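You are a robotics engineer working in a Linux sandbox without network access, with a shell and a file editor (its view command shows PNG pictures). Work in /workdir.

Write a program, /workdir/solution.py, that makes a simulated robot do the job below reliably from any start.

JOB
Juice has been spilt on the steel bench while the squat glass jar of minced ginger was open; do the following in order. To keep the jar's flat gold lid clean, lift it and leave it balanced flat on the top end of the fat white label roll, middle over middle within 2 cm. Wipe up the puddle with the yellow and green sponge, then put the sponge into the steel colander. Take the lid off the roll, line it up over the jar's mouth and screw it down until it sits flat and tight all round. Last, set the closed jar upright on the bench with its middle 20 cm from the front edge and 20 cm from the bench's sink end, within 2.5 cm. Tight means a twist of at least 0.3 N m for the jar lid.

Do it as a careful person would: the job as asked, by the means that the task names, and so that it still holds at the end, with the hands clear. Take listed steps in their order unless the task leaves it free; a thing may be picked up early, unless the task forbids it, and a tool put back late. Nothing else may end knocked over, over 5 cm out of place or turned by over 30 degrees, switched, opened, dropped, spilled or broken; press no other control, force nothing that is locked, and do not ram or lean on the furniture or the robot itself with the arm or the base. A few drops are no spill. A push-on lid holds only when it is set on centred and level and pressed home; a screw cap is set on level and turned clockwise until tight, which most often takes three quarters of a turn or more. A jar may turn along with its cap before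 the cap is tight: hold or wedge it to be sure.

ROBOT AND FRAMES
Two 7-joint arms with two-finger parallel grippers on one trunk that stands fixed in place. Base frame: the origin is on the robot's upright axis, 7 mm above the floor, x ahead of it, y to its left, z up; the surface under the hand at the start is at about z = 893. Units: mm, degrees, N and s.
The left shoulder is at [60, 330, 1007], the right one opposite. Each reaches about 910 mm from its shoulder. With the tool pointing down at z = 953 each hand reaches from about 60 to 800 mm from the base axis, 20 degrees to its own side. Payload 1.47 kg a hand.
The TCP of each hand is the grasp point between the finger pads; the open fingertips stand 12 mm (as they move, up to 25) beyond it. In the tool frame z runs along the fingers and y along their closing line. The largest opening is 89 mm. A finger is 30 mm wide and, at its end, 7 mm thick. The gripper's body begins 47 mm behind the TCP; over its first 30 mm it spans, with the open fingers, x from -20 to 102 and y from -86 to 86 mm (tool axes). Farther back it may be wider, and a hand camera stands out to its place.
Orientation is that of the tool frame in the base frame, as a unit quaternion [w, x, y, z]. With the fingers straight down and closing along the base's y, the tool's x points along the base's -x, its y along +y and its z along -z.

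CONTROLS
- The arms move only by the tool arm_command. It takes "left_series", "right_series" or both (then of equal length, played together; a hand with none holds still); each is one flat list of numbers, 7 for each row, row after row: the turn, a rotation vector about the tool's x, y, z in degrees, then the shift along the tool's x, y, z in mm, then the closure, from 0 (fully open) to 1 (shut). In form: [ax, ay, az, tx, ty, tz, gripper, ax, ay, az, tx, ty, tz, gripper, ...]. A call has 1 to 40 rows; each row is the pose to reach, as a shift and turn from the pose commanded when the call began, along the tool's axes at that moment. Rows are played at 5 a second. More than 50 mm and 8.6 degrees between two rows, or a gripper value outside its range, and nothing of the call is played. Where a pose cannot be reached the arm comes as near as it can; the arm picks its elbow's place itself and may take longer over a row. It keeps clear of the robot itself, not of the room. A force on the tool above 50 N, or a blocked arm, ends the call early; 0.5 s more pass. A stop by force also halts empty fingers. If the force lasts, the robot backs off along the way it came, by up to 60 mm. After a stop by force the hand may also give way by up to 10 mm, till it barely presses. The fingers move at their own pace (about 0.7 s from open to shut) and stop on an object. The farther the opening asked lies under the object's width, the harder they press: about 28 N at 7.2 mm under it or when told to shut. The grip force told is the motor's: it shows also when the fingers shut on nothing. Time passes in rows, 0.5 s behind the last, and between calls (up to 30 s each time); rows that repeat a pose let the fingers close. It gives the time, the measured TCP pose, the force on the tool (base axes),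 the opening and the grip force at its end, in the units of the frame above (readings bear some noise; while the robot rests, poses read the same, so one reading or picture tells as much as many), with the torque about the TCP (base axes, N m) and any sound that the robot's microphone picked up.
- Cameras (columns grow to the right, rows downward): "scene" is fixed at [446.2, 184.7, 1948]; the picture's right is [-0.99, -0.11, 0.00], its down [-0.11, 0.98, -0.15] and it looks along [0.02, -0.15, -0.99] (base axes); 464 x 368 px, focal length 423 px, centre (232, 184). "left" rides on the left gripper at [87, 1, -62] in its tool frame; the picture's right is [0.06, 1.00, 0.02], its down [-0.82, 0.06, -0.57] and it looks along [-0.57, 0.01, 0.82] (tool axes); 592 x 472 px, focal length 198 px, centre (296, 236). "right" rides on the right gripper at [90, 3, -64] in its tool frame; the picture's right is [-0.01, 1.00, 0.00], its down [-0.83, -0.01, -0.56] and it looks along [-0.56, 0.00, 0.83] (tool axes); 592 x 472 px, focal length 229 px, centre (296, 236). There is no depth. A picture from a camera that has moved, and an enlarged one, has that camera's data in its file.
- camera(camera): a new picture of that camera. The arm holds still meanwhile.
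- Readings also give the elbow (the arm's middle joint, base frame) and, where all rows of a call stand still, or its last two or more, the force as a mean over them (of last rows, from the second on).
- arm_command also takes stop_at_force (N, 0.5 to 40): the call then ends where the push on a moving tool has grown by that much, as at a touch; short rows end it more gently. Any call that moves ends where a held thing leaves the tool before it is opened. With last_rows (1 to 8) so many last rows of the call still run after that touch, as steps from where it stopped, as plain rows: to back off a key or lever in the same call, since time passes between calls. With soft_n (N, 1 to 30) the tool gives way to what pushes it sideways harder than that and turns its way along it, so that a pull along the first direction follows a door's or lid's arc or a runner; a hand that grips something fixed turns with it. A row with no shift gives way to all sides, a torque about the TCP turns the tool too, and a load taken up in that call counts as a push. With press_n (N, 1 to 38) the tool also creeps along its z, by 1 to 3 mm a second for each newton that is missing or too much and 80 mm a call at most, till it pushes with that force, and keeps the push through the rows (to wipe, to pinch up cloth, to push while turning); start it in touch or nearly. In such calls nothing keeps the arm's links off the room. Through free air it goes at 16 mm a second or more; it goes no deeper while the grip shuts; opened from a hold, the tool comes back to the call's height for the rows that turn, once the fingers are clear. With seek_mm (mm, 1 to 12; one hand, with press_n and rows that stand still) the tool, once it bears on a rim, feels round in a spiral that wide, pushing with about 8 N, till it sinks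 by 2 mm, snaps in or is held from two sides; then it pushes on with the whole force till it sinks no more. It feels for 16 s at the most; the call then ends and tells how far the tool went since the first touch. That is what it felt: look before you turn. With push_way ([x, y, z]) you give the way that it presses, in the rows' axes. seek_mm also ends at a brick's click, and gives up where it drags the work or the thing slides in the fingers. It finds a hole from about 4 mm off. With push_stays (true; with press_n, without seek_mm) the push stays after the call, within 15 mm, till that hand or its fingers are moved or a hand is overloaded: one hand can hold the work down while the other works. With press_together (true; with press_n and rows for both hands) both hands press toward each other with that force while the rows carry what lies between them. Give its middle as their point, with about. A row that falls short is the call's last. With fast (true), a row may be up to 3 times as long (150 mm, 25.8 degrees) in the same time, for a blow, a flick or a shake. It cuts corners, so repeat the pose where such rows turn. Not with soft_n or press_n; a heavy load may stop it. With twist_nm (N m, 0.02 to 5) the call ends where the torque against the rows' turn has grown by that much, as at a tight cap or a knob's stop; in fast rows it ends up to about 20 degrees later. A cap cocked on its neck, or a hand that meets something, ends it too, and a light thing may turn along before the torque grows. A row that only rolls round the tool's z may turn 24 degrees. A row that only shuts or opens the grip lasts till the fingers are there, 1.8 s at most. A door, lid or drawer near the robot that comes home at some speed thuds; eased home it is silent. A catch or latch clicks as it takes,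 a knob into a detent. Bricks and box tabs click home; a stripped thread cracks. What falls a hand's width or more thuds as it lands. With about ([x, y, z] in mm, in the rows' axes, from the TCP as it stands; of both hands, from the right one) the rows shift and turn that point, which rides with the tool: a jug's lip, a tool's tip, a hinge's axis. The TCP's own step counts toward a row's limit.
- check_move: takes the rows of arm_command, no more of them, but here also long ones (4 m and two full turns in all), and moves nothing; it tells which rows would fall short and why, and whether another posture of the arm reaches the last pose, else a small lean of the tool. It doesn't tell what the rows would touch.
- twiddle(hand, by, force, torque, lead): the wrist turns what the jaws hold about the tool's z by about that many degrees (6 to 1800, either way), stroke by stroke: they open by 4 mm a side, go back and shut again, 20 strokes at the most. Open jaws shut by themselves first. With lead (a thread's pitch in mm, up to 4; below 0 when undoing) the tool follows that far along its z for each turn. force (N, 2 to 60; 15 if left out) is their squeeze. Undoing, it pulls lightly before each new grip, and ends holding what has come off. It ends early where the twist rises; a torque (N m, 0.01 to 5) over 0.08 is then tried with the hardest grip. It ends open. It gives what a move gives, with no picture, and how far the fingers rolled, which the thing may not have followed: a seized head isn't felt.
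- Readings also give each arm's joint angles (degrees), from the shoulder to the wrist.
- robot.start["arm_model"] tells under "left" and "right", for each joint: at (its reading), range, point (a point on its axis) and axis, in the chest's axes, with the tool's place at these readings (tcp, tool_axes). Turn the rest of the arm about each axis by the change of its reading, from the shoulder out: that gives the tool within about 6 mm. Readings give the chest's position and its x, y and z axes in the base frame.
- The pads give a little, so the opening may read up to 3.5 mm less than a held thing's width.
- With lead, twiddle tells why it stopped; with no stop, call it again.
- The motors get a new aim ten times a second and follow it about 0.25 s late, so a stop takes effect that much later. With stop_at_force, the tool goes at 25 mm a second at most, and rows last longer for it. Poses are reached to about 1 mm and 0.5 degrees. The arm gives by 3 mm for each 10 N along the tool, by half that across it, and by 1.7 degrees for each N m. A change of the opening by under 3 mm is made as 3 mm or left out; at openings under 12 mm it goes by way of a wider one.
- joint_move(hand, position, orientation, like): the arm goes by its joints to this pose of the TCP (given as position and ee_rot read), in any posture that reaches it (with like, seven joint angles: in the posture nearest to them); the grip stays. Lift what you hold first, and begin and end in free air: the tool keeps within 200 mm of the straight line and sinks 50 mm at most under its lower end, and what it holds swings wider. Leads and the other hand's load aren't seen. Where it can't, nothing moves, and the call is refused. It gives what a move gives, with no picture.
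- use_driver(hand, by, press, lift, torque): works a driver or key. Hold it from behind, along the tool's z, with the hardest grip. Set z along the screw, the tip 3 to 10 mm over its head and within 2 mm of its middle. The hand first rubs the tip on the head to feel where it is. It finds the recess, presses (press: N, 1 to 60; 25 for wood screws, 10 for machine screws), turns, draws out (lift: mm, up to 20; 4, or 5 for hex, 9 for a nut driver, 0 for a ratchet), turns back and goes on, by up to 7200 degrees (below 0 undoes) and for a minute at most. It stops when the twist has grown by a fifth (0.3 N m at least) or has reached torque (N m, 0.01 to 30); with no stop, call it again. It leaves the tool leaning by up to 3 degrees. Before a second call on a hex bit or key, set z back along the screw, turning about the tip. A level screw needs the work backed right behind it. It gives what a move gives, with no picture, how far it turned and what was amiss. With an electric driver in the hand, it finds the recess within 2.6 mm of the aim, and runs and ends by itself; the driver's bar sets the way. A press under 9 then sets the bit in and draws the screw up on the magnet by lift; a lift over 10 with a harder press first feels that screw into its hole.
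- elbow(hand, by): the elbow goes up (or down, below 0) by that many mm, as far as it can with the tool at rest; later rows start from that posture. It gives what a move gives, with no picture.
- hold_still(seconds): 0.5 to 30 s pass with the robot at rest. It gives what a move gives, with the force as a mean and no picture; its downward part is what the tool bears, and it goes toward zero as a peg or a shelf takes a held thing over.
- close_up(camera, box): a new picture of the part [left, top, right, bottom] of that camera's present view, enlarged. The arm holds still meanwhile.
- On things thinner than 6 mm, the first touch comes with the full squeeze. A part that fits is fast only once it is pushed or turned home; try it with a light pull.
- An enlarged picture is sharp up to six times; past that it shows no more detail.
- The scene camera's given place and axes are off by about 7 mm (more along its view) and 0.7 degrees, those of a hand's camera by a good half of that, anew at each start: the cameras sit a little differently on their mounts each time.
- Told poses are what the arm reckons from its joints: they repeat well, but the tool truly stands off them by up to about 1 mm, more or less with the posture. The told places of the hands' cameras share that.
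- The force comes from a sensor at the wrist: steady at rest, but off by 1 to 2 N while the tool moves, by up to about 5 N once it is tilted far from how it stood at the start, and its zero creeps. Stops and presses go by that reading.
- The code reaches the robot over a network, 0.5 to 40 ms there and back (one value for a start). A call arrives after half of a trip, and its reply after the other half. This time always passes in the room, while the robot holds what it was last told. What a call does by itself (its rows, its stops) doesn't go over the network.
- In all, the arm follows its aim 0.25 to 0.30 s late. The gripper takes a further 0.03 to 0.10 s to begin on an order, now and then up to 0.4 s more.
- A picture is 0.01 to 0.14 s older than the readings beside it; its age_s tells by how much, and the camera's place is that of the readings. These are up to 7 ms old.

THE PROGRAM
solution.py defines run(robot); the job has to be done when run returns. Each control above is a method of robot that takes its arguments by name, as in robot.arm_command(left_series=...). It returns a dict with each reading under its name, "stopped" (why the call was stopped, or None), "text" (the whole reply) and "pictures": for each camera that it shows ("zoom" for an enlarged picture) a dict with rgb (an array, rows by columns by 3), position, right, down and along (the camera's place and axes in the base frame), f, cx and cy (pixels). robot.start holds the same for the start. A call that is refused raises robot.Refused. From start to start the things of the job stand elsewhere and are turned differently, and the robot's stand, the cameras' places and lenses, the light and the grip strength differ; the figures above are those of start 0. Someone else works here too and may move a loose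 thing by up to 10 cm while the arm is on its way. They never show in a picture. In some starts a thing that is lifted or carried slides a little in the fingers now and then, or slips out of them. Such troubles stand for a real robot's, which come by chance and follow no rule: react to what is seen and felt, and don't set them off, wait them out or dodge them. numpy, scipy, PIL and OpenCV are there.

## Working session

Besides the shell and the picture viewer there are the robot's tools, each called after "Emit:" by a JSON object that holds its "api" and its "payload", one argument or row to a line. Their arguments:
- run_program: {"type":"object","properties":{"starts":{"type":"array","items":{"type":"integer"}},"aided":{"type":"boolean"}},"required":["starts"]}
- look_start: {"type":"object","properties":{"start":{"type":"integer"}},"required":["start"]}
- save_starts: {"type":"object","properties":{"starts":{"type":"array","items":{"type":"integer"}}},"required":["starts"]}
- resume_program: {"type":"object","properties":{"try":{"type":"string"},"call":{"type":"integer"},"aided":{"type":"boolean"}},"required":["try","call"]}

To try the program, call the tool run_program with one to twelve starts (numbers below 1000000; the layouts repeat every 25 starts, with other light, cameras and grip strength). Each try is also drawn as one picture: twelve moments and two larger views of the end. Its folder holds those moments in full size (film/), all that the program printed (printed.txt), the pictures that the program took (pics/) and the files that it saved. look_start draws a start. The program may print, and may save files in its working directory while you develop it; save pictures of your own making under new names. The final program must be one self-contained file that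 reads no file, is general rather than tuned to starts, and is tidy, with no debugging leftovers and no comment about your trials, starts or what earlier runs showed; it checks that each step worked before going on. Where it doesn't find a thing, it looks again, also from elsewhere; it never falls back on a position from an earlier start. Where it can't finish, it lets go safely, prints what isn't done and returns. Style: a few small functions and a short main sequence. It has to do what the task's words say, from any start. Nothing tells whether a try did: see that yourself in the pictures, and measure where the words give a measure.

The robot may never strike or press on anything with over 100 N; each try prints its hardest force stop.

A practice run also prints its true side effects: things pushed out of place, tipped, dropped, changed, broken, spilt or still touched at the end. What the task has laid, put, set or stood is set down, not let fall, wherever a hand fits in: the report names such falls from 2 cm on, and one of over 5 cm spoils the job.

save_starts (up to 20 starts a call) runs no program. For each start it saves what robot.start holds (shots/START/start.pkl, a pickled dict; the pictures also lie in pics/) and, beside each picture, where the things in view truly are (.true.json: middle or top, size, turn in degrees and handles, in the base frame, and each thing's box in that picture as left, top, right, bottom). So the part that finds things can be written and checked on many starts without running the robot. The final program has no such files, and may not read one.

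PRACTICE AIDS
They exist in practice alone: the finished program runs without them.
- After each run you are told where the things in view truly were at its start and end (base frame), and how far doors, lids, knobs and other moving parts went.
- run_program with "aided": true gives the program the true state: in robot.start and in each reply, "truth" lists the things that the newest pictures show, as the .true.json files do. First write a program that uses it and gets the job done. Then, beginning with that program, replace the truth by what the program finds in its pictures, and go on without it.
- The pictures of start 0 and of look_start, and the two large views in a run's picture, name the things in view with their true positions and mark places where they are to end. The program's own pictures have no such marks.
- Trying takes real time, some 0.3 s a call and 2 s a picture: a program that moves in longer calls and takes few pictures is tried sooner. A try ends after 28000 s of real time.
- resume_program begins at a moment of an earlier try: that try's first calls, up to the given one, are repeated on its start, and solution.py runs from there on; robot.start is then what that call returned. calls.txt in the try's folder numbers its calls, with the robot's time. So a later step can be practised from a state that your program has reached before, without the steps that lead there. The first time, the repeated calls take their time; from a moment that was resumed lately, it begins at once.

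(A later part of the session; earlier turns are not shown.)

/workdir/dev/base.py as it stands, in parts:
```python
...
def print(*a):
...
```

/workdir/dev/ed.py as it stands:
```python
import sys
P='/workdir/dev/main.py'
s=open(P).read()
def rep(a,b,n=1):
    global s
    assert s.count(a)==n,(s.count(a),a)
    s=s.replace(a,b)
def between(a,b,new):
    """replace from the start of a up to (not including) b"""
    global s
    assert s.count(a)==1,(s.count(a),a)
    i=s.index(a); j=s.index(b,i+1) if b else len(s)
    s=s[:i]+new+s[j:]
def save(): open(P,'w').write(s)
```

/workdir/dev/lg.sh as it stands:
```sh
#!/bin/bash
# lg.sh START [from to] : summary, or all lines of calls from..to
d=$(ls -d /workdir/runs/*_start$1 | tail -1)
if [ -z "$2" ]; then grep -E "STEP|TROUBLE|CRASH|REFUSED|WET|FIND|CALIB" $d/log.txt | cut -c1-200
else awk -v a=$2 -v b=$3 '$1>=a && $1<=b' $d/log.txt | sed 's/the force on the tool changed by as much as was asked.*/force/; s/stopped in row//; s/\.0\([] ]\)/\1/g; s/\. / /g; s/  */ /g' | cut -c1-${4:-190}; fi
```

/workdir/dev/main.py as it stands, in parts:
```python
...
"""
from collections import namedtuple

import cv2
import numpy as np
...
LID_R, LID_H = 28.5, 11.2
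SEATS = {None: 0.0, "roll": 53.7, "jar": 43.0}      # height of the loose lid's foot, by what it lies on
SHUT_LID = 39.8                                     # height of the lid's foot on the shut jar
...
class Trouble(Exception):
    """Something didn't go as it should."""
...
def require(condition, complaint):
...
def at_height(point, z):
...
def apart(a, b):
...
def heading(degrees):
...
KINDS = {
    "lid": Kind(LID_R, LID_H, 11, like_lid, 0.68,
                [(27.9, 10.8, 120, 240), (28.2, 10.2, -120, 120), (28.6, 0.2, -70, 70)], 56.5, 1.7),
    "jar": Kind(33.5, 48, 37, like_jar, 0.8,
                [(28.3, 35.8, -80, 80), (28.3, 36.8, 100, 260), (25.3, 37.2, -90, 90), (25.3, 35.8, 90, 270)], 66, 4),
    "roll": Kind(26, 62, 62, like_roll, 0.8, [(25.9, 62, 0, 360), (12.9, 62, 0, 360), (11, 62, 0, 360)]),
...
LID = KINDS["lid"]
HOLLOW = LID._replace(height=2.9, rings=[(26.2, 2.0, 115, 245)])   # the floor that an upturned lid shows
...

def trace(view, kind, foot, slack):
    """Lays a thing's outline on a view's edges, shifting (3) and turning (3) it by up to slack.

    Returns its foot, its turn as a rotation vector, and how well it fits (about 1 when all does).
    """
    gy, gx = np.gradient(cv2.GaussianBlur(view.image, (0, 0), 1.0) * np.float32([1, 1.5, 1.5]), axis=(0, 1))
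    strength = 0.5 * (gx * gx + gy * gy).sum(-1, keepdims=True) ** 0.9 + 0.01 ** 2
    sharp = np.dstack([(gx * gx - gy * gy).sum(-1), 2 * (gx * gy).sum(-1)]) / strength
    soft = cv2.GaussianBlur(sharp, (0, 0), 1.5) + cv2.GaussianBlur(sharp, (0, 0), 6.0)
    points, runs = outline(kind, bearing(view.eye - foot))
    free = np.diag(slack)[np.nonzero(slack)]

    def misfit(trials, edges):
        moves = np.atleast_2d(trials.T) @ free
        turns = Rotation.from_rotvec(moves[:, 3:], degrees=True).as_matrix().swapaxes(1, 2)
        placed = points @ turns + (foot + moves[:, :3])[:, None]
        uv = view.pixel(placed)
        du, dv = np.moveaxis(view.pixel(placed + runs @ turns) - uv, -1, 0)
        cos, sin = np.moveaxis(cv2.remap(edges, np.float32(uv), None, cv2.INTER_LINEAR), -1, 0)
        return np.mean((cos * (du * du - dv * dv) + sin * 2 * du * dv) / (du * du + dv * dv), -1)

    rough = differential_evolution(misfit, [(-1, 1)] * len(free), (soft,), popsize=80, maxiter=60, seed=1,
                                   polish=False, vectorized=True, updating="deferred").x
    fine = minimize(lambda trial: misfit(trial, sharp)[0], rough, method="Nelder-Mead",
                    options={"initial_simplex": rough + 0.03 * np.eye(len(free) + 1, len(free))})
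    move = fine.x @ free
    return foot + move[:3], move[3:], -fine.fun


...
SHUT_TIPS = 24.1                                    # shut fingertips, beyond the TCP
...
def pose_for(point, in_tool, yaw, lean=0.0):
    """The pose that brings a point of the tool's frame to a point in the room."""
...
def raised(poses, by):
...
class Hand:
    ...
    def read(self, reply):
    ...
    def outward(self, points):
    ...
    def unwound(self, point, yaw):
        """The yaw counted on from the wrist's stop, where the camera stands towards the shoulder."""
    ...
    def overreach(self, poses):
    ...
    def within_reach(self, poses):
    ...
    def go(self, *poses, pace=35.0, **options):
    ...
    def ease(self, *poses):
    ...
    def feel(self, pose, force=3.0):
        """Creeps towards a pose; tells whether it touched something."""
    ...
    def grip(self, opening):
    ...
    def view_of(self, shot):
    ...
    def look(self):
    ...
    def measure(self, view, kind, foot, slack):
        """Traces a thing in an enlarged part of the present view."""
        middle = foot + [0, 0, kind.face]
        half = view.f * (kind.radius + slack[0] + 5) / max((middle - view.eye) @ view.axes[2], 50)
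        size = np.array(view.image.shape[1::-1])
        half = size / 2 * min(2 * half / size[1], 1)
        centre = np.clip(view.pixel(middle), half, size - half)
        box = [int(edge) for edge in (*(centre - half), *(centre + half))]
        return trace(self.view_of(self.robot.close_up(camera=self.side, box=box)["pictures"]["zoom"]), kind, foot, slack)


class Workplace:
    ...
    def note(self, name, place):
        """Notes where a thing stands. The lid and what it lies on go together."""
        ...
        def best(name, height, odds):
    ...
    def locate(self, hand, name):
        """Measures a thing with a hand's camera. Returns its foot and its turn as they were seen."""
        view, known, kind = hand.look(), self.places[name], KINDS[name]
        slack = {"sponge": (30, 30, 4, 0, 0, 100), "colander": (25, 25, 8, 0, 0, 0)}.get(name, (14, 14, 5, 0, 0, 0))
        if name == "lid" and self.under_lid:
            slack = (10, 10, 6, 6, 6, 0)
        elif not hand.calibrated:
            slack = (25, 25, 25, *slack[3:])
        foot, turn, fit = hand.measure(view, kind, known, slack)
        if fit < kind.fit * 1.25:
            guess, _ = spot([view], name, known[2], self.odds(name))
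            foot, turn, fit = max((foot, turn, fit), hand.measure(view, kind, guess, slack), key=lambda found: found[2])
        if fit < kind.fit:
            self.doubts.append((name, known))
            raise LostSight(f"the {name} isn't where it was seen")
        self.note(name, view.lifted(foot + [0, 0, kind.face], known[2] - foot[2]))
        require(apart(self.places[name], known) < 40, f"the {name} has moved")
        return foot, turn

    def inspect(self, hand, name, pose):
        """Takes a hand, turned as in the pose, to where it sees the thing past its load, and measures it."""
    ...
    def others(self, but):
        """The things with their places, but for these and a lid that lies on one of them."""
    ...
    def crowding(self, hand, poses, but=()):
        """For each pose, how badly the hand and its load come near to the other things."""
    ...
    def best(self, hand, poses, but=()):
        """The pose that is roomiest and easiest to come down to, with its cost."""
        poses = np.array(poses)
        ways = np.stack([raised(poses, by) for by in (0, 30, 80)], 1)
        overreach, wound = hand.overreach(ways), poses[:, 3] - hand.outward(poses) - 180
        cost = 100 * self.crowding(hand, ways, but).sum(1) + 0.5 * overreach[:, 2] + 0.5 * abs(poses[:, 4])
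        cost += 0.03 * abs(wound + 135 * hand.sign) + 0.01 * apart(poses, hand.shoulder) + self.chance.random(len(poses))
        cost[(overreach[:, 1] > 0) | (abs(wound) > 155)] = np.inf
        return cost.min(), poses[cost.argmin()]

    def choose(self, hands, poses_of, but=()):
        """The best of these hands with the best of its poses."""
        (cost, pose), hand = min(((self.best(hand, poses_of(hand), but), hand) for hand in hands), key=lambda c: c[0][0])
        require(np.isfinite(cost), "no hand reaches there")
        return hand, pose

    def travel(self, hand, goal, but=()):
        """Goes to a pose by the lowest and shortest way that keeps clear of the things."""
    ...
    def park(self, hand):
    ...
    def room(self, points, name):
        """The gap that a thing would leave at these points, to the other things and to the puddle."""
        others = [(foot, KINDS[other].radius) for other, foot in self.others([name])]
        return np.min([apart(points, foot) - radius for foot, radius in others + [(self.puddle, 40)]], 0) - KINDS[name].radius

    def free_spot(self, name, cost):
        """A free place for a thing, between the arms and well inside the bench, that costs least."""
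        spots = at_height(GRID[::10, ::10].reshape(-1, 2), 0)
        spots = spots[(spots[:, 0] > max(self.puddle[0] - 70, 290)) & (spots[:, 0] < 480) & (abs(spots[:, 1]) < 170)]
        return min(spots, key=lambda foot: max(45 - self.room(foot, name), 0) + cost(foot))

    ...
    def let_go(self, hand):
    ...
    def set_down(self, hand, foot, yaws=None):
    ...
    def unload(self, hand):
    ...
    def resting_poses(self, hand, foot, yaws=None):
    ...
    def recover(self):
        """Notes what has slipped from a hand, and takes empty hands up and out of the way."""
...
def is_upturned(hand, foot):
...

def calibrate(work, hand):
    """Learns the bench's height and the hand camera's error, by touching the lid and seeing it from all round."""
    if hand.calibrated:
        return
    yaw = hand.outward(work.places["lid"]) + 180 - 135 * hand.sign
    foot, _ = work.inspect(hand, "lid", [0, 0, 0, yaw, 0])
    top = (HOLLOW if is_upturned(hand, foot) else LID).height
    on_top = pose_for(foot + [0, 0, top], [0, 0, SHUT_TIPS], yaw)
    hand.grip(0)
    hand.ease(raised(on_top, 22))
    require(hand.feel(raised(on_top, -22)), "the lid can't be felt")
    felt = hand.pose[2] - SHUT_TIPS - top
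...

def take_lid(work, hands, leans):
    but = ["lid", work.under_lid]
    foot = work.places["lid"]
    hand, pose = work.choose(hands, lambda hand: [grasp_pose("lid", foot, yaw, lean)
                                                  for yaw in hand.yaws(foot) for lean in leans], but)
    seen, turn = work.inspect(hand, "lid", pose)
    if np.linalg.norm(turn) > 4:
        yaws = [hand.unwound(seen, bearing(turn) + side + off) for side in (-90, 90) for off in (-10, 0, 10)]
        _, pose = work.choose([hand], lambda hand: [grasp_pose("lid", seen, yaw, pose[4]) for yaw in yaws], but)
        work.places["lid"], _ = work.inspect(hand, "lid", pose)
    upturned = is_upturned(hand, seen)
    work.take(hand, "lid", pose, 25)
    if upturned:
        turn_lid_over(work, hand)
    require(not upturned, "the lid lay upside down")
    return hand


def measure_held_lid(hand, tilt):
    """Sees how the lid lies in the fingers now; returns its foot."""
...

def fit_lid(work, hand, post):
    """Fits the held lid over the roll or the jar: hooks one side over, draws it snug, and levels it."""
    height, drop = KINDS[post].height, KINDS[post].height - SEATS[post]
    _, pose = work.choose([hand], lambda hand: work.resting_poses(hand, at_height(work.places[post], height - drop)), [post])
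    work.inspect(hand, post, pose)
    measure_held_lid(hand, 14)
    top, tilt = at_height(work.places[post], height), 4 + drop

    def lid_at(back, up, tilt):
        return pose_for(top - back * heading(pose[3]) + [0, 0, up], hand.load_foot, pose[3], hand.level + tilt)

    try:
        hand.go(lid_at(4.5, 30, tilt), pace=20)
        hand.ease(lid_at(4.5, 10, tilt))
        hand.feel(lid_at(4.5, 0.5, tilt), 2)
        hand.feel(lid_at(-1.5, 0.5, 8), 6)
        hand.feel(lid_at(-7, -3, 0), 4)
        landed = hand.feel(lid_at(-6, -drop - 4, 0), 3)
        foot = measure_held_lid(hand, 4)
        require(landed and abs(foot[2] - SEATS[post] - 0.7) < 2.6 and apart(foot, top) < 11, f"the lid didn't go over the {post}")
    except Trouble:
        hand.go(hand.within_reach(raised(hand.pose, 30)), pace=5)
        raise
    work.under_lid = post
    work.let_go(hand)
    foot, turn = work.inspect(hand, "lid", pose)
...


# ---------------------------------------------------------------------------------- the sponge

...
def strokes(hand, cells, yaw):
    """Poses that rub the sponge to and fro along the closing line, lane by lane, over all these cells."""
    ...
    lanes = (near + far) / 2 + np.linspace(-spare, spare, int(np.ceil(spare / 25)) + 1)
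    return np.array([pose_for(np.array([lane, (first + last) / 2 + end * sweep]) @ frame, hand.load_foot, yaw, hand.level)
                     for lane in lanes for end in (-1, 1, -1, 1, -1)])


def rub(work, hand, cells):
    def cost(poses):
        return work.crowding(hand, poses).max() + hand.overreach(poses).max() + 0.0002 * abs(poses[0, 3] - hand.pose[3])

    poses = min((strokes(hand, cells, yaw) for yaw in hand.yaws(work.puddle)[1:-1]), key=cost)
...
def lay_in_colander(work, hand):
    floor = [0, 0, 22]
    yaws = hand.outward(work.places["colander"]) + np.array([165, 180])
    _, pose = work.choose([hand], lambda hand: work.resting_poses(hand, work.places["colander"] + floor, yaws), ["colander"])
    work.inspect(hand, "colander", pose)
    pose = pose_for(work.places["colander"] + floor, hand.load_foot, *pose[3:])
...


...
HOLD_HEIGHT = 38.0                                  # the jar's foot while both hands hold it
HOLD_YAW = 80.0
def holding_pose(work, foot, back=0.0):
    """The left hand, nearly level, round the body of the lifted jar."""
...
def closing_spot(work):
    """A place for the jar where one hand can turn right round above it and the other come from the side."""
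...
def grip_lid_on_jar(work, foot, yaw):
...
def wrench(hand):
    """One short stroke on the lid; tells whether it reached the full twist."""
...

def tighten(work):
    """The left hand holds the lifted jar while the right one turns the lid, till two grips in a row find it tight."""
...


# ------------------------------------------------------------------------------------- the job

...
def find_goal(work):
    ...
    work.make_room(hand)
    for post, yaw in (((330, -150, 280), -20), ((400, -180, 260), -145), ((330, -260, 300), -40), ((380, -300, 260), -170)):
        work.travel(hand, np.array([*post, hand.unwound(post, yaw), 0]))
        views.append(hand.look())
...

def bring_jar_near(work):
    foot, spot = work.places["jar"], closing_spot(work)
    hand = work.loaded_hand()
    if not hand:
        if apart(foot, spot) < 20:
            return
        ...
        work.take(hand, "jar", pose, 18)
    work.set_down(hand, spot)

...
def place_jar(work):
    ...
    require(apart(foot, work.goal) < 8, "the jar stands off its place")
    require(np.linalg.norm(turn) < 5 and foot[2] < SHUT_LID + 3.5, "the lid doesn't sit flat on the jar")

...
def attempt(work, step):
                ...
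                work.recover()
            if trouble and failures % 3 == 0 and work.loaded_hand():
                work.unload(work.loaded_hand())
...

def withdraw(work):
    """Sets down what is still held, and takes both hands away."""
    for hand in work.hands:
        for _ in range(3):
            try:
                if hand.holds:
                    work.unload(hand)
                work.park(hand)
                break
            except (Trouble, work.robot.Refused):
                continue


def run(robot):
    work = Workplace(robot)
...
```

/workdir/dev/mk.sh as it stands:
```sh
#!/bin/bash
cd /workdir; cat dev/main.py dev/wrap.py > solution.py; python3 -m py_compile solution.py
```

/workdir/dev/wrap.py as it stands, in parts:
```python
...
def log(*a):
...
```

```bash
cd /workdir/dev; cat > e16.py <<'EOF'
from ed import *
rep('from collections import namedtuple\n','from collections import namedtuple\nfrom contextlib import suppress\n')
rep('''def trace(view, kind, foot, slack):''','''def edge_maps(view):
    """The direction of a view's edges, as cosine and sine of twice their angle: sharp, and smeared out."""
    gy, gx = np.gradient(cv2.GaussianBlur(view.image, (0, 0), 1.0) * np.float32([1, 1.5, 1.5]), axis=(0, 1))
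    strength = 0.5 * (gx * gx + gy * gy).sum(-1, keepdims=True) ** 0.9 + 0.01 ** 2
    sharp = np.dstack([(gx * gx - gy * gy).sum(-1), 2 * (gx * gy).sum(-1)]) / strength
    return sharp, cv2.GaussianBlur(sharp, (0, 0), 1.5) + cv2.GaussianBlur(sharp, (0, 0), 6.0)


def trace(view, kind, foot, slack):''')
rep('''    """
    gy, gx = np.gradient(cv2.GaussianBlur(view.image, (0, 0), 1.0) * np.float32([1, 1.5, 1.5]), axis=(0, 1))
    strength = 0.5 * (gx * gx + gy * gy).sum(-1, keepdims=True) ** 0.9 + 0.01 ** 2
    sharp = np.dstack([(gx * gx - gy * gy).sum(-1), 2 * (gx * gy).sum(-1)]) / strength
    soft = cv2.GaussianBlur(sharp, (0, 0), 1.5) + cv2.GaussianBlur(sharp, (0, 0), 6.0)
''','''    """
    sharp, soft = edge_maps(view)
''')
rep('''        return trace(self.view_of(self.robot.close_up(camera=self.side, box=box)["pictures"]["zoom"]), kind, foot, slack)
''','''        shot = self.robot.close_up(camera=self.side, box=box)["pictures"]["zoom"]
        return trace(self.view_of(shot), kind, foot, slack)
''')
rep('''        cost += 0.03 * abs(wound + 135 * hand.sign) + 0.01 * apart(poses, hand.shoulder) + self.chance.random(len(poses))
''','''        cost += 0.03 * abs(wound + 135 * hand.sign) + 0.01 * apart(poses, hand.shoulder)
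        cost += self.chance.random(len(poses))      # so that a second attempt differs from the first
''')
rep('''        (cost, pose), hand = min(((self.best(hand, poses_of(hand), but), hand) for hand in hands), key=lambda c: c[0][0])
''','''        offers = [(*self.best(hand, poses_of(hand), but), hand) for hand in hands]
        cost, pose, hand = min(offers, key=lambda offer: offer[0])
''')
rep('''        others = [(foot, KINDS[other].radius) for other, foot in self.others([name])]
        return np.min([apart(points, foot) - radius for foot, radius in others + [(self.puddle, 40)]], 0) - KINDS[name].radius
''','''        discs = [(foot, KINDS[other].radius) for other, foot in self.others([name])] + [(self.puddle, 40)]
        return np.min([apart(points, foot) - radius for foot, radius in discs], 0) - KINDS[name].radius
''')
rep('''        spots = spots[(spots[:, 0] > max(self.puddle[0] - 70, 290)) & (spots[:, 0] < 480) & (abs(spots[:, 1]) < 170)]
''','''        front = np.clip(self.puddle[0] - 70, 290, 420)
        spots = spots[(spots[:, 0] > front) & (spots[:, 0] < 480) & (abs(spots[:, 1]) < 170)]
''')
between('def calibrate(work, hand):','def take_lid(','''def feel_bench(work, hand, yaw):
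    """Touches the lid with shut fingers. Returns where its foot was seen, at the height that was felt."""
    foot, _ = work.inspect(hand, "lid", [0, 0, 0, yaw, 0])
    top = (HOLLOW if is_upturned(hand, foot) else LID).height
    on_top = pose_for(foot + [0, 0, top], [0, 0, SHUT_TIPS], yaw)
    hand.grip(0)
    hand.ease(raised(on_top, 22))
    require(hand.feel(raised(on_top, -22)), "the lid can't be felt")
    felt = hand.pose[2] - SHUT_TIPS - top
    hand.go(raised(hand.pose, 20))
    hand.grip(89)
    return foot, felt


def calibrate(work, hand):
    """Learns the bench's height and the hand camera's error, by touching the lid and seeing it from all round."""
    yaw = hand.outward(work.places["lid"]) + 180 - 135 * hand.sign
    foot, felt = feel_bench(work, hand, yaw)
    rows, misses = [np.diag([0.06] * 3 + [60] * 3 + [0, 0])], [np.zeros(8)]
    for distance, turn in ((170, 0), (78, 150), (78, 75), (78, 0)):
        work.travel(hand, pose_for(at_height(foot, felt + LID_H), [0, 0, distance], yaw + hand.sign * turn), ["lid"])
        view = hand.look()
        seen, _, fit = hand.measure(view, LID, foot, (20, 20, 8, 0, 0, 0))
        require(fit > LID.fit, "the lid has moved")
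        ray = seen - view.eye
        trust = np.eye(3) - 0.7 * np.outer(ray, ray) / (ray @ ray)
        rows.append(trust @ np.hstack([hand.axes, np.cross(hand.axes.T, ray).T, -np.eye(3, 2)]))
        misses.append(trust @ ([0, 0, felt] - seen))
    rows, misses = np.vstack(rows), np.hstack(misses)
    answer = np.linalg.lstsq(rows, misses, rcond=None)[0]
    require(abs(rows @ answer - misses)[8:].max() < 1.2, "the views of the lid don't agree")
    hand.camera_error, hand.calibrated = answer[:6], True
    hand.bench, hand.pose = hand.bench + felt, raised(hand.pose, -felt)
    work.note("lid", at_height(answer[6:], 0))


''')
rep('Returns where its foot was seen, at the height that was felt.','Returns its foot as seen, and the height of that foot as felt.')
rep('''        calibrate(work, hand)


def rest''','''        if not hand.calibrated:
            calibrate(work, hand)


def rest''')
rep('''def take_lid(work, hands, leans):
''','''def take_lid(work, hands, leans):
    """Takes the lid by its rim, across its slope if it lies askew. Returns the hand that has it."""
''')
between('def fit_lid(work, hand, post):','# ---------------------------------------------------------------------------------- the sponge','''def hook_lid_over(hand, post, top, yaw):
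    """Hooks one side of the held lid over the top of the roll or the jar, draws it snug, and levels it."""
    def lid_at(back, up, tilt):
        return pose_for(top - back * heading(yaw) + [0, 0, up], hand.load_foot, yaw, hand.level + tilt)

    drop = top[2] - SEATS[post]
    hand.go(lid_at(4.5, 30, 4 + drop), pace=20)
    hand.ease(lid_at(4.5, 10, 4 + drop))
    hand.feel(lid_at(4.5, 0.5, 4 + drop), 2)
    hand.feel(lid_at(-1.5, 0.5, 8), 6)
    hand.feel(lid_at(-7, -3, 0), 4)
    landed = hand.feel(lid_at(-6, -drop - 4, 0), 3)
    foot = measure_held_lid(hand, 4)
    seated = abs(foot[2] - SEATS[post] - 0.7) < 2.6 and apart(foot, top) < 11
    require(landed and seated, f"the lid didn't go over the {post}")


def fit_lid(work, hand, post):
    """Leaves the held lid flat on the roll or the jar."""
    seat = at_height(work.places[post], SEATS[post])
    _, pose = work.choose([hand], lambda hand: work.resting_poses(hand, seat), [post])
    work.inspect(hand, post, pose)
    measure_held_lid(hand, 14)
    try:
        hook_lid_over(hand, post, at_height(work.places[post], KINDS[post].height), pose[3])
    except Trouble:
        hand.go(hand.within_reach(raised(hand.pose, 30)), pace=5)
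        raise
    work.under_lid = post
    work.let_go(hand)
    foot, turn = work.inspect(hand, "lid", pose)
    require(np.linalg.norm(turn) < 4.5 and abs(foot[2] - SEATS[post]) < 4, f"the lid doesn't lie flat on the {post}")


''')
rep('''        return work.crowding(hand, poses).max() + hand.overreach(poses).max() + 0.0002 * abs(poses[0, 3] - hand.pose[3])
''','''        turn = abs(poses[0, 3] - hand.pose[3])
        return work.crowding(hand, poses).max() + hand.overreach(poses).max() + 0.0002 * turn
''')
rep('''    return np.array([pose_for(np.array([lane, (first + last) / 2 + end * sweep]) @ frame, hand.load_foot, yaw, hand.level)
                     for lane in lanes for end in (-1, 1, -1, 1, -1)])
''','''    points = np.array([(lane, (first + last) / 2 + end * sweep) for lane in lanes for end in (-1, 1, -1, 1, -1)])
    return np.array([pose_for(point, hand.load_foot, yaw, hand.level) for point in points @ frame])
''')
rep('''    yaws = hand.outward(work.places["colander"]) + np.array([165, 180])
    _, pose = work.choose([hand], lambda hand: work.resting_poses(hand, work.places["colander"] + floor, yaws), ["colander"])
''','''    seat = work.places["colander"] + floor
    yaws = hand.outward(seat) + np.array([165, 180])
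    _, pose = work.choose([hand], lambda hand: work.resting_poses(hand, seat, yaws), ["colander"])
''')
rep('''    foot, spot = work.places["jar"], closing_spot(work)''','''    foot, target = work.places["jar"], closing_spot(work)''')
rep('if apart(foot, spot) < 20:','if apart(foot, target) < 20:')
rep('work.set_down(hand, spot)','work.set_down(hand, target)')
rep('''    for post, yaw in (((330, -150, 280), -20), ((400, -180, 260), -145), ((330, -260, 300), -40), ((380, -300, 260), -170)):
''','''    for *post, yaw in ((330, -150, 280, -20), (400, -180, 260, -145), (330, -260, 300, -40), (380, -300, 260, -170)):
''')
between('def tighten(work):','# ------------------------------------------------------------------------------------- the job','''def turn_till_tight(work, foot, start):
    """Turns the lid stroke by stroke from this pose, till two grips in a row find it tight."""
    hand, tight = work.right, 0
    for _ in range(20):
        tight = tight + 1 if wrench(hand) else 0
        hand.grip(72)
        hand.go(start)
        lid, _, fit = hand.measure(hand.look(), LID, at_height(foot, HOLD_HEIGHT + SHUT_LID), (9, 9, 9, 6, 6, 0))
        require(fit > LID.fit, "the jar has slipped")
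        grip_lid_on_jar(work, lid, start[3])
        if tight == 2:
            return
    raise Trouble("the lid doesn't get tight")


def tighten(work):
    """The left hand holds the lifted jar while the right one turns the lid."""
    left, right = work.hands
    foot = closing_spot(work)
    start = pose_for(at_height(foot, HOLD_HEIGHT), right.load_foot, right.unwound(foot, HOLD_YAW + 35))
    work.travel(right, start)
    work.travel(left, raised(holding_pose(work, foot, 90), 80), ["jar"])
    try:
        left.ease(holding_pose(work, foot, 60))
        left.ease(holding_pose(work, foot))
        left.grip(0)
        require(abs(left.width - KINDS["jar"].width) < 4, "the fingers missed the jar")
        turn_till_tight(work, foot, start)
    finally:
        right.grip(0)
        left.grip(89)
        left.go(holding_pose(work, foot, 60), raised(holding_pose(work, foot, 90), 80), pace=20)
        work.park(left)


''')
rep('failures % 3 == 0','failures % 5 == 0')
between('def withdraw(work):','def run(robot):','''def withdraw(work):
    """Sets down what is still held, and takes both hands away."""
    for hand in work.hands:
        for failures in range(4):
            with suppress(Trouble, work.robot.Refused):
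                if failures:
                    work.recover()
                if hand.holds:
                    work.unload(hand)
                work.park(hand)
                break


''')
save()
EOF
python3 e16.py; awk 'length>120{print FNR": "length}' main.py; wc -l main.py; ./mk.sh; grep -h "l close_jar/tighten/ease" ../runs/039_*/log.txt | awk '{print $NF}' | sort | uniq -c; ./lg.sh 131 262 297 150 | grep -v "wrench/twist"
```

```text
1098 main.py
      6 70.0
      2 70.1
      2 70.3
      2 70.7
      2 70.9
      2 79.5
      2 79.9
      4 80.0
      2 80.1
267 395 r close_jar/tighten/grip [349.6 11.6 101.4 108.6 0.1] F [-0.6 0 -0.2] Tz -0.01 w 71.9
268 396 r close_jar/tighten/go [350 9.3 104.7 115.2 -0.2] F [ 0.1 -0.1 0.1] Tz 0.00 w 71.9
270 396 SEE r lid [350.2 12.3 79.2] [-1 0.2 0 ] 1.09 err [ 0.2 -0.7 2.2] tilt 0 yaw -54.0
271 397 r ar/tighten/grip_lid_on_jar/ease/go [350.3 12.5 105.1 115.1 -0.1] F [-0.3 -0.3 -0.2] Tz 0.00 w 71.9
272 397 r ar/tighten/grip_lid_on_jar/ease/go [350.2 12.3 101.6 115.1 -0.2] F [-0.2 -0.1 0.6] Tz 0.00 w 71.9
273 399 r e_jar/tighten/grip_lid_on_jar/grip [350 12.2 101.8 114.7 0.3] F [-0.7 -0.5 0.2] Tz -0.01 w 56.8
278 403 r close_jar/tighten/grip [349.6 12.5 101.5 110 0.1] F [ 0.2 -0.3 -0.1] Tz -0.01 w 71.5
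279 404 r close_jar/tighten/go [349.7 9.8 104.6 115.3 -0.1] F [0.2 0.2 0 ] Tz 0.00 w 71.5
281 404 SEE r lid [349.2 13.2 78.1] [0 0.7 0 ] 1.13 err [0.2 0.2 1.1] tilt 1 yaw -56.0
282 405 r ar/tighten/grip_lid_on_jar/ease/go [349.9 13.7 104.3 114.9 0.1] F [ 0.1 -0.2 0 ] Tz 0.00 w 71.5
283 406 r ar/tighten/grip_lid_on_jar/ease/go [348.5 12.7 100.4 115 0 ] F [-0.2 0 0.3] Tz 0.00 w 71.5
284 407 r e_jar/tighten/grip_lid_on_jar/grip [348.9 12.8 100.8 115 0 ] F [0.3 0.1 0.2] Tz 0.01 w 56.8
285 408 r close_jar/tighten/grip [348.9 12.8 100.8 115 0 ] F [0.4 0 0.4] Tz 0.01 w 56.8
286 409 l close_jar/tighten/grip [351.2 20.5 48.5 77.2 -80.3] F [0.1 0 0.3] Tz 0.00 w 88.4
287 411 l close_jar/tighten/go [366.3 107.6 145.4 80.3 -79.9] F [ 0.1 0 -0.1] Tz 0.00 w 88.4
288 415 l close_jar/tighten/park/travel/go [271.3 430.8 299.4 75.2 -0.2] F [ 0.2 0 -0.2] Tz 0.01 w 88.4
288 415 STEP place_jar
289 418 r place_jar/set_down/travel/go [ 435 -158.7 87.6 175 0.1] F [0 0 0.1] Tz 0.00 w 56.8
290 422 r place_jar/set_down/feel [ 435.2 -158.2 63.8 175 0.1] F [-0.6 -0.1 0.1] Tz -0.01 w 56.8 20 (right hand): the force on the tool changed by as 
291 423 r place_jar/set_down/let_go/grip [ 435.2 -158.2 63.8 175 0.1] F [-0.2 0.2 -0.1] Tz -0.01 w 79.6
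292 425 r place_jar/set_down/let_go/go [ 434.7 -157.8 126.9 175 -0 ] F [-0.4 0.1 -0.2] Tz 0.00 w 79.6
293 427 r place_jar/inspect/travel/go [ 426.2 -156.8 143.8 175 0.1] F [-0.5 0.2 -0.2] Tz 0.00 w 79.6
295 427 SEE r lid [ 436.3 -158 42.7] [-2.1 -3 0 ] 1.15 err [ 1.3 -0 2.7] tilt 0 yaw 4.0
296 431 r withdraw/park/travel/go [ 270.7 -430.6 300.1 284.6 -0.1] F [ 0.7 -0.2 0.2] Tz -0.01 w 79.6
297 432 ELBOW right [-85.0, -441.9, 1242.1] -> [-85.0, -319.0, 1266] [-7.4, -39.4, -8.6, 109.6, -5.9, 109.5, -120.7]
```

```bash
cd /workdir; python3 - <<'EOF'
import re,glob,numpy as np
R=[];L=[]
for f in sorted(glob.glob('runs/02[5-7]_*/log.txt')+glob.glob('runs/03[129]_*/log.txt')):
    s=open(f).read()
    if 'STEP place_jar' in s:
        m=re.findall(r'SEE r lid \[(.*?)\] \[(.*?)\] ([\d.]+)',s[s.index('STEP place_jar'):])
        R.append([float(m[-1][0].split()[2]),np.linalg.norm(np.array(m[-1][1].split(),float))])
    for m in re.finditer(r'fit_lid/let_go/go.*\n(?:.*\n){1,2}?.*SEE . lid \[(.*?)\] \[(.*?)\]',s):
        L.append([float(m[1].split()[2]),np.linalg.norm(np.array(m[2].split(),float))])
R=np.array(R);L=np.array(L)
for n,X in (('final',R),('roll',L[L[:,0]>49]),('jar',L[L[:,0]<49])): print(n,len(X),np.percentile(X,[0,10,50,90,97,100],axis=0).T.round(1))
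EOF
```

```text
final 55 [[40.2 40.7 41.3 42.1 42.3 42.7]
 [ 0.1  0.3  0.7  1.3  2.   3.7]]
roll 57 [[53.4 53.9 54.4 54.9 55.1 55.3]
 [ 0.3  0.5  1.1  1.5  1.9  2.1]]
jar 57 [[43.  43.7 44.7 45.3 45.6 45.9]
 [ 0.1  0.5  2.1  2.5  2.6  2.8]]
```

```bash
cd /workdir/dev; cat > e17.py <<'EOF'
from ed import *
rep('''    work.travel(right, start)
''','''    work.travel(right, start)
    left.grip(89)
''')
rep('np.linalg.norm(turn) < 5 and foot[2] < SHUT_LID + 3.5','np.linalg.norm(turn) < 5 and foot[2] < SHUT_LID + 4')
save()
EOF
python3 e17.py; ./mk.sh; cp main.py main_v4.py
```

```text
(no output)
```

Emit:
{"api": "run_program", "payload": {
  "starts": [139,140,141,142,143,144,145,146,147,148,149,150],
  "aided": true
}}

```text
start 139: the program ran to its end; ended at 400 s after 279 calls; force stops 0; side effects: none; picture: runs/040_start139/film.png
truly, at the start (base frame, mm): jar lid middle [331.0, -26.0, 914.0], turned -150.0 degrees; full label roll middle [531.0, -28.0, 939.0], turned -98.0 degrees; sponge middle [502.0, -148.0, 924.0]; colander middle [692.0, 186.0, 971.0], turned -90.0 degrees; ginger jar middle [234.0, 1.0, 932.0], turned -46.0 degrees; packing bench top [664.0, 428.0, 908.0], turned -96.0 degrees
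truly, at the end (base frame, mm): jar lid middle [367.0, -160.0, 954.0], turned -44.0 degrees; full label roll middle [537.0, -29.0, 939.0], turned -99.0 degrees; sponge middle [692.0, 185.0, 946.0]; colander middle [692.0, 186.0, 971.0], turned -90.0 degrees; ginger jar middle [367.0, -160.0, 932.0], turned -60.0 degrees; packing bench top [664.0, 428.0, 908.0], turned -96.0 degrees; strawberry middle [597.0, 445.0, 927.0], turned -32.0 degrees; returned clamshell lid middle [637.0, 474.0, 978.0], turned to -0.0 degrees (shut 0.0, open 150.0); mouldy strawberry middle [606.0, 478.0, 926.0], turned 145.0 degrees
truly, parts that move: returned clamshell lid turns from 0 (shut) to 150 (open) degrees: -0 at the start, -0 to -0 on the way, -0 at the end
279 calls; troubles []

start 140: the program ran to its end; ended at 385 s after 276 calls; force stops 0; side effects: none; picture: runs/040_start140/film.png
truly, at the start (base frame, mm): jar lid middle [345.0, -13.0, 913.0], turned -126.0 degrees; full label roll middle [674.0, -132.0, 938.0], turned -24.0 degrees; sponge middle [290.0, -240.0, 924.0]; colander middle [682.0, 262.0, 970.0], turned -94.0 degrees; ginger jar middle [463.0, 158.0, 931.0], turned -86.0 degrees; packing bench top [609.0, 476.0, 907.0], turned -88.0 degrees
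truly, at the end (base frame, mm): jar lid middle [401.0, -147.0, 953.0], turned -20.0 degrees; full label roll middle [679.0, -134.0, 938.0], turned -24.0 degrees; sponge middle [681.0, 262.0, 946.0]; colander middle [682.0, 262.0, 970.0], turned -94.0 degrees; ginger jar middle [401.0, -147.0, 931.0], turned -99.0 degrees; packing bench top [609.0, 476.0, 907.0], turned -88.0 degrees; returned clamshell lid middle [550.0, 517.0, 977.0], turned to -0.0 degrees (shut 0.0, open 150.0); strawberry middle [509.0, 553.0, 928.0], turned 29.0 degrees; mouldy strawberry middle [530.0, 492.0, 924.0], turned -156.0 degrees; strawberry middle [554.0, 468.0, 926.0], turned 27.0 degrees; returned clamshell middle [550.0, 517.0, 933.0], turned -62.0 degrees; strawberry middle [543.0, 563.0, 927.0], turned -153.0 degrees; strawberry middle [569.0, 533.0, 927.0], turned 28.0 degrees; strawberry middle [591.0, 480.0, 926.0], turned -150.0 degrees
truly, parts that move: returned clamshell lid turns from 0 (shut) to 150 (open) degrees: -0 at the start, -0 to -0 on the way, -0 at the end; spray bottle trigger turns from 0 (shut) to 20 (open) degrees: -0 at the start, -0 to -0 on the way, -0 at the end
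276 calls; troubles []

start 141: the program ran to its end; ended at 391 s after 284 calls; force stops 0; side effects: none; picture: runs/040_start141/film.png
truly, at the start (base frame, mm): jar lid middle [354.0, 22.0, 906.0], turned -60.0 degrees; full label roll middle [773.0, -77.0, 932.0], turned 124.0 degrees; sponge middle [521.0, 6.0, 917.0]; colander middle [672.0, 307.0, 963.0], turned -104.0 degrees; ginger jar middle [349.0, 198.0, 925.0], turned 24.0 degrees; packing bench top [596.0, 522.0, 901.0], turned -86.0 degrees
truly, at the end (base frame, mm): jar lid middle [415.0, -109.0, 947.0], turned 43.0 degrees; full label roll middle [778.0, -77.0, 932.0], turned 124.0 degrees; sponge middle [671.0, 307.0, 939.0]; colander middle [672.0, 307.0, 963.0], turned -104.0 degrees; ginger jar middle [415.0, -109.0, 925.0], turned 9.0 degrees; packing bench top [596.0, 522.0, 901.0], turned -86.0 degrees; returned clamshell lid middle [582.0, 559.0, 970.0], turned to -0.0 degrees (shut 0.0, open 150.0); strawberry middle [558.0, 517.0, 920.0], turned -8.0 degrees; mouldy strawberry middle [552.0, 550.0, 918.0], turned 169.0 degrees; strawberry middle [595.0, 506.0, 919.0], turned 175.0 degrees; returned clamshell middle [582.0, 559.0, 927.0], turned -96.0 degrees; strawberry middle [569.0, 612.0, 920.0], turned -6.0 degrees
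truly, parts that move: returned clamshell lid turns from 0 (shut) to 150 (open) degrees: -0 at the start, -0 to -0 on the way, -0 at the end; spray bottle trigger turns from 0 (shut) to 20 (open) degrees: -0 at the start, -0 to -0 on the way, -0 at the end; soap dispenser pump slides from 0 (shut) to 14 (open) mm: -0 at the start, -0 to -0 on the way, -0 at the end
284 calls; troubles []

start 142: the program ran to its end; ended at 568 s after 379 calls; force stops 0; side effects: none; picture: runs/040_start142/film.png
truly, at the start (base frame, mm): jar lid middle [387.0, -36.0, 904.0], turned -133.0 degrees; full label roll middle [720.0, 15.0, 929.0], turned 74.0 degrees; sponge middle [609.0, -169.0, 915.0]; colander middle [732.0, 221.0, 961.0], turned -105.0 degrees; ginger jar middle [435.0, 173.0, 922.0], turned 167.0 degrees; packing bench top [683.0, 450.0, 899.0], turned -91.0 degrees
truly, at the end (base frame, mm): jar lid middle [442.0, -162.0, 944.0], turned 108.0 degrees; full label roll middle [722.0, 19.0, 929.0], turned 75.0 degrees; sponge middle [729.0, 221.0, 937.0]; colander middle [732.0, 221.0, 961.0], turned -105.0 degrees; ginger jar middle [442.0, -162.0, 922.0], turned -112.0 degrees; packing bench top [683.0, 450.0, 899.0], turned -91.0 degrees; strawberry middle [590.0, 559.0, 917.0], turned 48.0 degrees; returned clamshell lid middle [640.0, 538.0, 968.0], turned to -0.0 degrees (shut 0.0, open 150.0)
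truly, parts that move: returned clamshell lid turns from 0 (shut) to 150 (open) degrees: -0 at the start, -0 to -0 on the way, -0 at the end; spray bottle trigger turns from 0 (shut) to 20 (open) degrees: -0 at the start, -0 to -0 on the way, -0 at the end; second supply cabinet drawer slides from 0 (shut) to 475 (open) mm: 0 at the start, 0 to 0 on the way, 0 at the end
379 calls; troubles ['184:the fingers missed the jar', '264:the hand was stopped on its way']

start 143: the program ran to its end; ended at 404 s after 279 calls; force stops 0; side effects: none; picture: runs/040_start143/film.png
truly, at the start (base frame, mm): jar lid middle [332.0, 30.0, 898.0], turned -117.0 degrees; full label roll middle [627.0, -25.0, 924.0], turned 70.0 degrees; sponge middle [337.0, -243.0, 909.0]; colander middle [583.0, 176.0, 955.0], turned 63.0 degrees; ginger jar middle [328.0, 124.0, 917.0], turned -39.0 degrees; packing bench top [631.0, 496.0, 893.0], turned -92.0 degrees
truly, at the end (base frame, mm): jar lid middle [382.0, -112.0, 939.0], turned 49.0 degrees; full label roll middle [623.0, -20.0, 924.0], turned 70.0 degrees; sponge middle [582.0, 176.0, 931.0]; colander middle [583.0, 176.0, 955.0], turned 63.0 degrees; ginger jar middle [382.0, -112.0, 917.0], turned -36.0 degrees; packing bench top [631.0, 496.0, 893.0], turned -92.0 degrees; returned clamshell lid middle [603.0, 523.0, 962.0], turned to -0.0 degrees (shut 0.0, open 150.0); strawberry middle [575.0, 483.0, 912.0], turned -12.0 degrees; mouldy strawberry middle [573.0, 517.0, 910.0], turned 165.0 degrees; strawberry middle [611.0, 469.0, 911.0], turned 170.0 degrees; returned clamshell middle [603.0, 523.0, 919.0], turned -101.0 degrees
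truly, parts that move: returned clamshell lid turns from 0 (shut) to 150 (open) degrees: -0 at the start, -0 to -0 on the way, -0 at the end; spray bottle trigger turns from 0 (shut) to 20 (open) degrees: -0 at the start, -0 to -0 on the way, -0 at the end
279 calls; troubles []

start 144: the program ran to its end; ended at 427 s after 294 calls; force stops 0; side effects: none; picture: runs/040_start144/film.png
truly, at the start (base frame, mm): jar lid middle [346.0, 40.0, 904.0], turned -137.0 degrees; full label roll middle [472.0, 44.0, 930.0], turned 170.0 degrees; sponge middle [584.0, -128.0, 915.0]; colander middle [709.0, 276.0, 961.0], turned -96.0 degrees; ginger jar middle [387.0, 291.0, 923.0], turned -84.0 degrees
truly, at the end (base frame, mm): jar lid middle [412.0, -89.0, 945.0], turned -55.0 degrees; full label roll middle [478.0, 46.0, 930.0], turned 170.0 degrees; sponge middle [709.0, 275.0, 937.0]; colander middle [709.0, 276.0, 961.0], turned -96.0 degrees; ginger jar middle [412.0, -89.0, 923.0], turned -129.0 degrees
truly, parts that move: spray bottle trigger turns from 0 (shut) to 20 (open) degrees: -0 at the start, -0 to -0 on the way, -0 at the end; returned clamshell lid turns from 0 (shut) to 150 (open) degrees: -0 at the start, -0 to -0 on the way, -0 at the end
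294 calls; troubles []

start 145: the program ran to its end; ended at 429 s after 296 calls; force stops 0; side effects: none; picture: runs/040_start145/film.png
truly, at the start (base frame, mm): jar lid middle [330.0, -43.0, 909.0], turned -108.0 degrees; full label roll middle [499.0, 99.0, 935.0], turned -143.0 degrees; sponge middle [708.0, -180.0, 920.0]; colander middle [669.0, 237.0, 966.0], turned -84.0 degrees; ginger jar middle [371.0, 106.0, 928.0], turned 117.0 degrees; packing bench top [584.0, 471.0, 904.0], turned -85.0 degrees
truly, at the end (base frame, mm): jar lid middle [406.0, -160.0, 950.0], turned -18.0 degrees; full label roll middle [503.0, 101.0, 935.0], turned -144.0 degrees; sponge middle [669.0, 236.0, 942.0]; colander middle [669.0, 237.0, 966.0], turned -84.0 degrees; ginger jar middle [406.0, -160.0, 928.0], turned 100.0 degrees; packing bench top [584.0, 471.0, 904.0], turned -85.0 degrees
truly, parts that move: returned clamshell lid turns from 0 (shut) to 150 (open) degrees: -0 at the start, -0 to -0 on the way, -0 at the end; spray bottle trigger turns from 0 (shut) to 20 (open) degrees: -0 at the start, -0 to -0 on the way, -0 at the end
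296 calls; troubles []

start 146: the program ran to its end; ended at 469 s after 338 calls; force stops 0; side effects: none; picture: runs/040_start146/film.png
truly, at the start (base frame, mm): jar lid middle [325.0, 59.0, 900.0], turned -122.0 degrees; full label roll middle [467.0, -112.0, 925.0], turned 32.0 degrees; sponge middle [252.0, -143.0, 910.0]; colander middle [653.0, 297.0, 957.0], turned -82.0 degrees; ginger jar middle [356.0, 311.0, 918.0], turned 14.0 degrees; packing bench top [611.0, 527.0, 894.0], turned -91.0 degrees
truly, at the end (base frame, mm): jar lid middle [376.0, -87.0, 940.0], turned -55.0 degrees; full label roll middle [472.0, -115.0, 925.0], turned 32.0 degrees; sponge middle [649.0, 298.0, 932.0]; colander middle [653.0, 297.0, 957.0], turned -82.0 degrees; ginger jar middle [376.0, -87.0, 918.0], turned -44.0 degrees; returned clamshell lid middle [567.0, 550.0, 964.0], turned to -0.0 degrees (shut 0.0, open 150.0); mouldy strawberry middle [548.0, 526.0, 911.0], turned -156.0 degrees; strawberry middle [527.0, 587.0, 914.0], turned 28.0 degrees; strawberry middle [571.0, 502.0, 913.0], turned 27.0 degrees; returned clamshell middle [567.0, 550.0, 920.0], turned -62.0 degrees; strawberry middle [561.0, 596.0, 913.0], turned -154.0 degrees; strawberry middle [587.0, 566.0, 912.0], turned 28.0 degrees; strawberry middle [608.0, 513.0, 912.0], turned -151.0 degrees
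truly, parts that move: returned clamshell lid turns from 0 (shut) to 150 (open) degrees: -0 at the start, -0 to -0 on the way, -0 at the end
338 calls; troubles ['75:the hand was stopped on its way', "110:the lid didn't go over the roll", '198:the fingers missed the jar']

start 147: the program ran to its end; ended at 423 s after 297 calls; force stops 0; side effects: none; picture: runs/040_start147/film.png
truly, at the start (base frame, mm): jar lid middle [329.0, -13.0, 901.0], turned -48.0 degrees; full label roll middle [504.0, 184.0, 927.0], turned -61.0 degrees; sponge middle [583.0, -314.0, 912.0]; colander middle [676.0, 203.0, 958.0], turned -107.0 degrees; ginger jar middle [265.0, 261.0, 920.0], turned 102.0 degrees; packing bench top [624.0, 448.0, 896.0], turned -92.0 degrees
truly, at the end (base frame, mm): jar lid middle [377.0, -162.0, 942.0], turned 51.0 degrees; full label roll middle [510.0, 186.0, 927.0], turned -62.0 degrees; sponge middle [674.0, 203.0, 934.0]; colander middle [676.0, 203.0, 958.0], turned -107.0 degrees; ginger jar middle [377.0, -162.0, 920.0], turned 69.0 degrees; packing bench top [624.0, 448.0, 896.0], turned -92.0 degrees; strawberry middle [514.0, 497.0, 915.0], turned -46.0 degrees; returned clamshell lid middle [559.0, 516.0, 965.0], turned to -0.0 degrees (shut 0.0, open 150.0); strawberry middle [536.0, 466.0, 915.0], turned 137.0 degrees; mouldy strawberry middle [530.0, 527.0, 912.0], turned 131.0 degrees; returned clamshell middle [559.0, 516.0, 921.0], turned -135.0 degrees; strawberry middle [580.0, 501.0, 914.0], turned -45.0 degrees; strawberry middle [582.0, 565.0, 914.0], turned -45.0 degrees; strawberry middle [601.0, 535.0, 914.0], turned 134.0 degrees
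truly, parts that move: returned clamshell lid turns from 0 (shut) to 150 (open) degrees: -0 at the start, -0 to -0 on the way, -0 at the end; soap dispenser pump slides from 0 (shut) to 12 (open) mm: -0 at the start, -0 to -0 on the way, -0 at the end
297 calls; troubles []

start 148: the program ran to its end; ended at 399 s after 285 calls; force stops 0; side effects: none; picture: runs/040_start148/film.png
truly, at the start (base frame, mm): jar lid middle [354.0, -6.0, 909.0], turned -142.0 degrees; full label roll middle [473.0, -212.0, 934.0], turned 43.0 degrees; sponge middle [265.0, -243.0, 920.0]; colander middle [728.0, 189.0, 966.0], turned -87.0 degrees; ginger jar middle [338.0, 127.0, 927.0], turned 167.0 degrees; packing bench top [685.0, 436.0, 903.0], turned -96.0 degrees
truly, at the end (base frame, mm): jar lid middle [395.0, -154.0, 949.0], turned -19.0 degrees; full label roll middle [478.0, -214.0, 934.0], turned 42.0 degrees; sponge middle [727.0, 188.0, 942.0]; colander middle [728.0, 189.0, 966.0], turned -87.0 degrees; ginger jar middle [395.0, -154.0, 927.0], turned 168.0 degrees; packing bench top [685.0, 436.0, 903.0], turned -96.0 degrees; strawberry middle [610.0, 516.0, 922.0], turned 43.0 degrees
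truly, parts that move: returned clamshell lid turns from 0 (shut) to 150 (open) degrees: -0 at the start, -0 to -0 on the way, -0 at the end
285 calls; troubles []

start 149: the program ran to its end; ended at 441 s after 301 calls; force stops 0; side effects: none; picture: runs/040_start149/film.png
truly, at the start (base frame, mm): jar lid middle [361.0, 53.0, 905.0], turned -76.0 degrees; full label roll middle [441.0, 38.0, 931.0], turned -88.0 degrees; sponge middle [758.0, -139.0, 916.0]; colander middle [714.0, 321.0, 962.0], turned -108.0 degrees; ginger jar middle [349.0, 243.0, 924.0], turned 81.0 degrees; packing bench top [641.0, 536.0, 900.0], turned -88.0 degrees
truly, at the end (base frame, mm): jar lid middle [433.0, -87.0, 946.0], turned 25.0 degrees; full label roll middle [447.0, 40.0, 931.0], turned -88.0 degrees; sponge middle [713.0, 320.0, 938.0]; colander middle [714.0, 321.0, 962.0], turned -108.0 degrees; ginger jar middle [433.0, -87.0, 924.0], turned 52.0 degrees; packing bench top [641.0, 536.0, 900.0], turned -88.0 degrees
truly, parts that move: returned clamshell lid turns from 0 (shut) to 150 (open) degrees: -0 at the start, -0 to -0 on the way, -0 at the end; soap dispenser pump slides from 0 (shut) to 12 (open) mm: -0 at the start, -0 to -0 on the way, -0 at the end; spray bottle trigger turns from 0 (shut) to 20 (open) degrees: -0 at the start, -0 to -0 on the way, -0 at the end
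301 calls; troubles []

start 150: the program ran to its end; ended at 446 s after 296 calls; force stops 0; side effects: none; picture: runs/040_start150/film.png
truly, at the start (base frame, mm): jar lid middle [404.0, -72.0, 899.0], turned -68.0 degrees; full label roll middle [662.0, 3.0, 924.0], turned 149.0 degrees; sponge middle [704.0, -223.0, 909.0]; colander middle [732.0, 188.0, 956.0], turned -94.0 degrees; ginger jar middle [431.0, 252.0, 917.0], turned -156.0 degrees; packing bench top [649.0, 420.0, 893.0], turned -86.0 degrees
truly, at the end (base frame, mm): jar lid middle [468.0, -214.0, 939.0], turned 44.0 degrees; full label roll middle [664.0, 9.0, 924.0], turned 149.0 degrees; sponge middle [730.0, 189.0, 931.0]; colander middle [732.0, 188.0, 956.0], turned -94.0 degrees; ginger jar middle [468.0, -214.0, 917.0], turned 167.0 degrees; packing bench top [649.0, 420.0, 893.0], turned -86.0 degrees; stirring paddle middle [324.0, 672.0, 898.0], turned -126.0 degrees; returned clamshell lid middle [596.0, 469.0, 963.0], turned to -0.0 degrees (shut 0.0, open 150.0); mouldy strawberry middle [571.0, 450.0, 910.0], turned -172.0 degrees; strawberry middle [567.0, 515.0, 913.0], turned 13.0 degrees; strawberry middle [586.0, 421.0, 912.0], turned 11.0 degrees; returned clamshell middle [596.0, 469.0, 919.0], turned -78.0 degrees; strawberry middle [602.0, 515.0, 913.0], turned -169.0 degrees
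truly, parts that move: returned clamshell lid turns from 0 (shut) to 150 (open) degrees: -0 at the start, -0 to -0 on the way, -0 at the end; spray bottle trigger turns from 0 (shut) to 20 (open) degrees: -0 at the start, -0 to -0 on the way, -0 at the end
296 calls; troubles []
```

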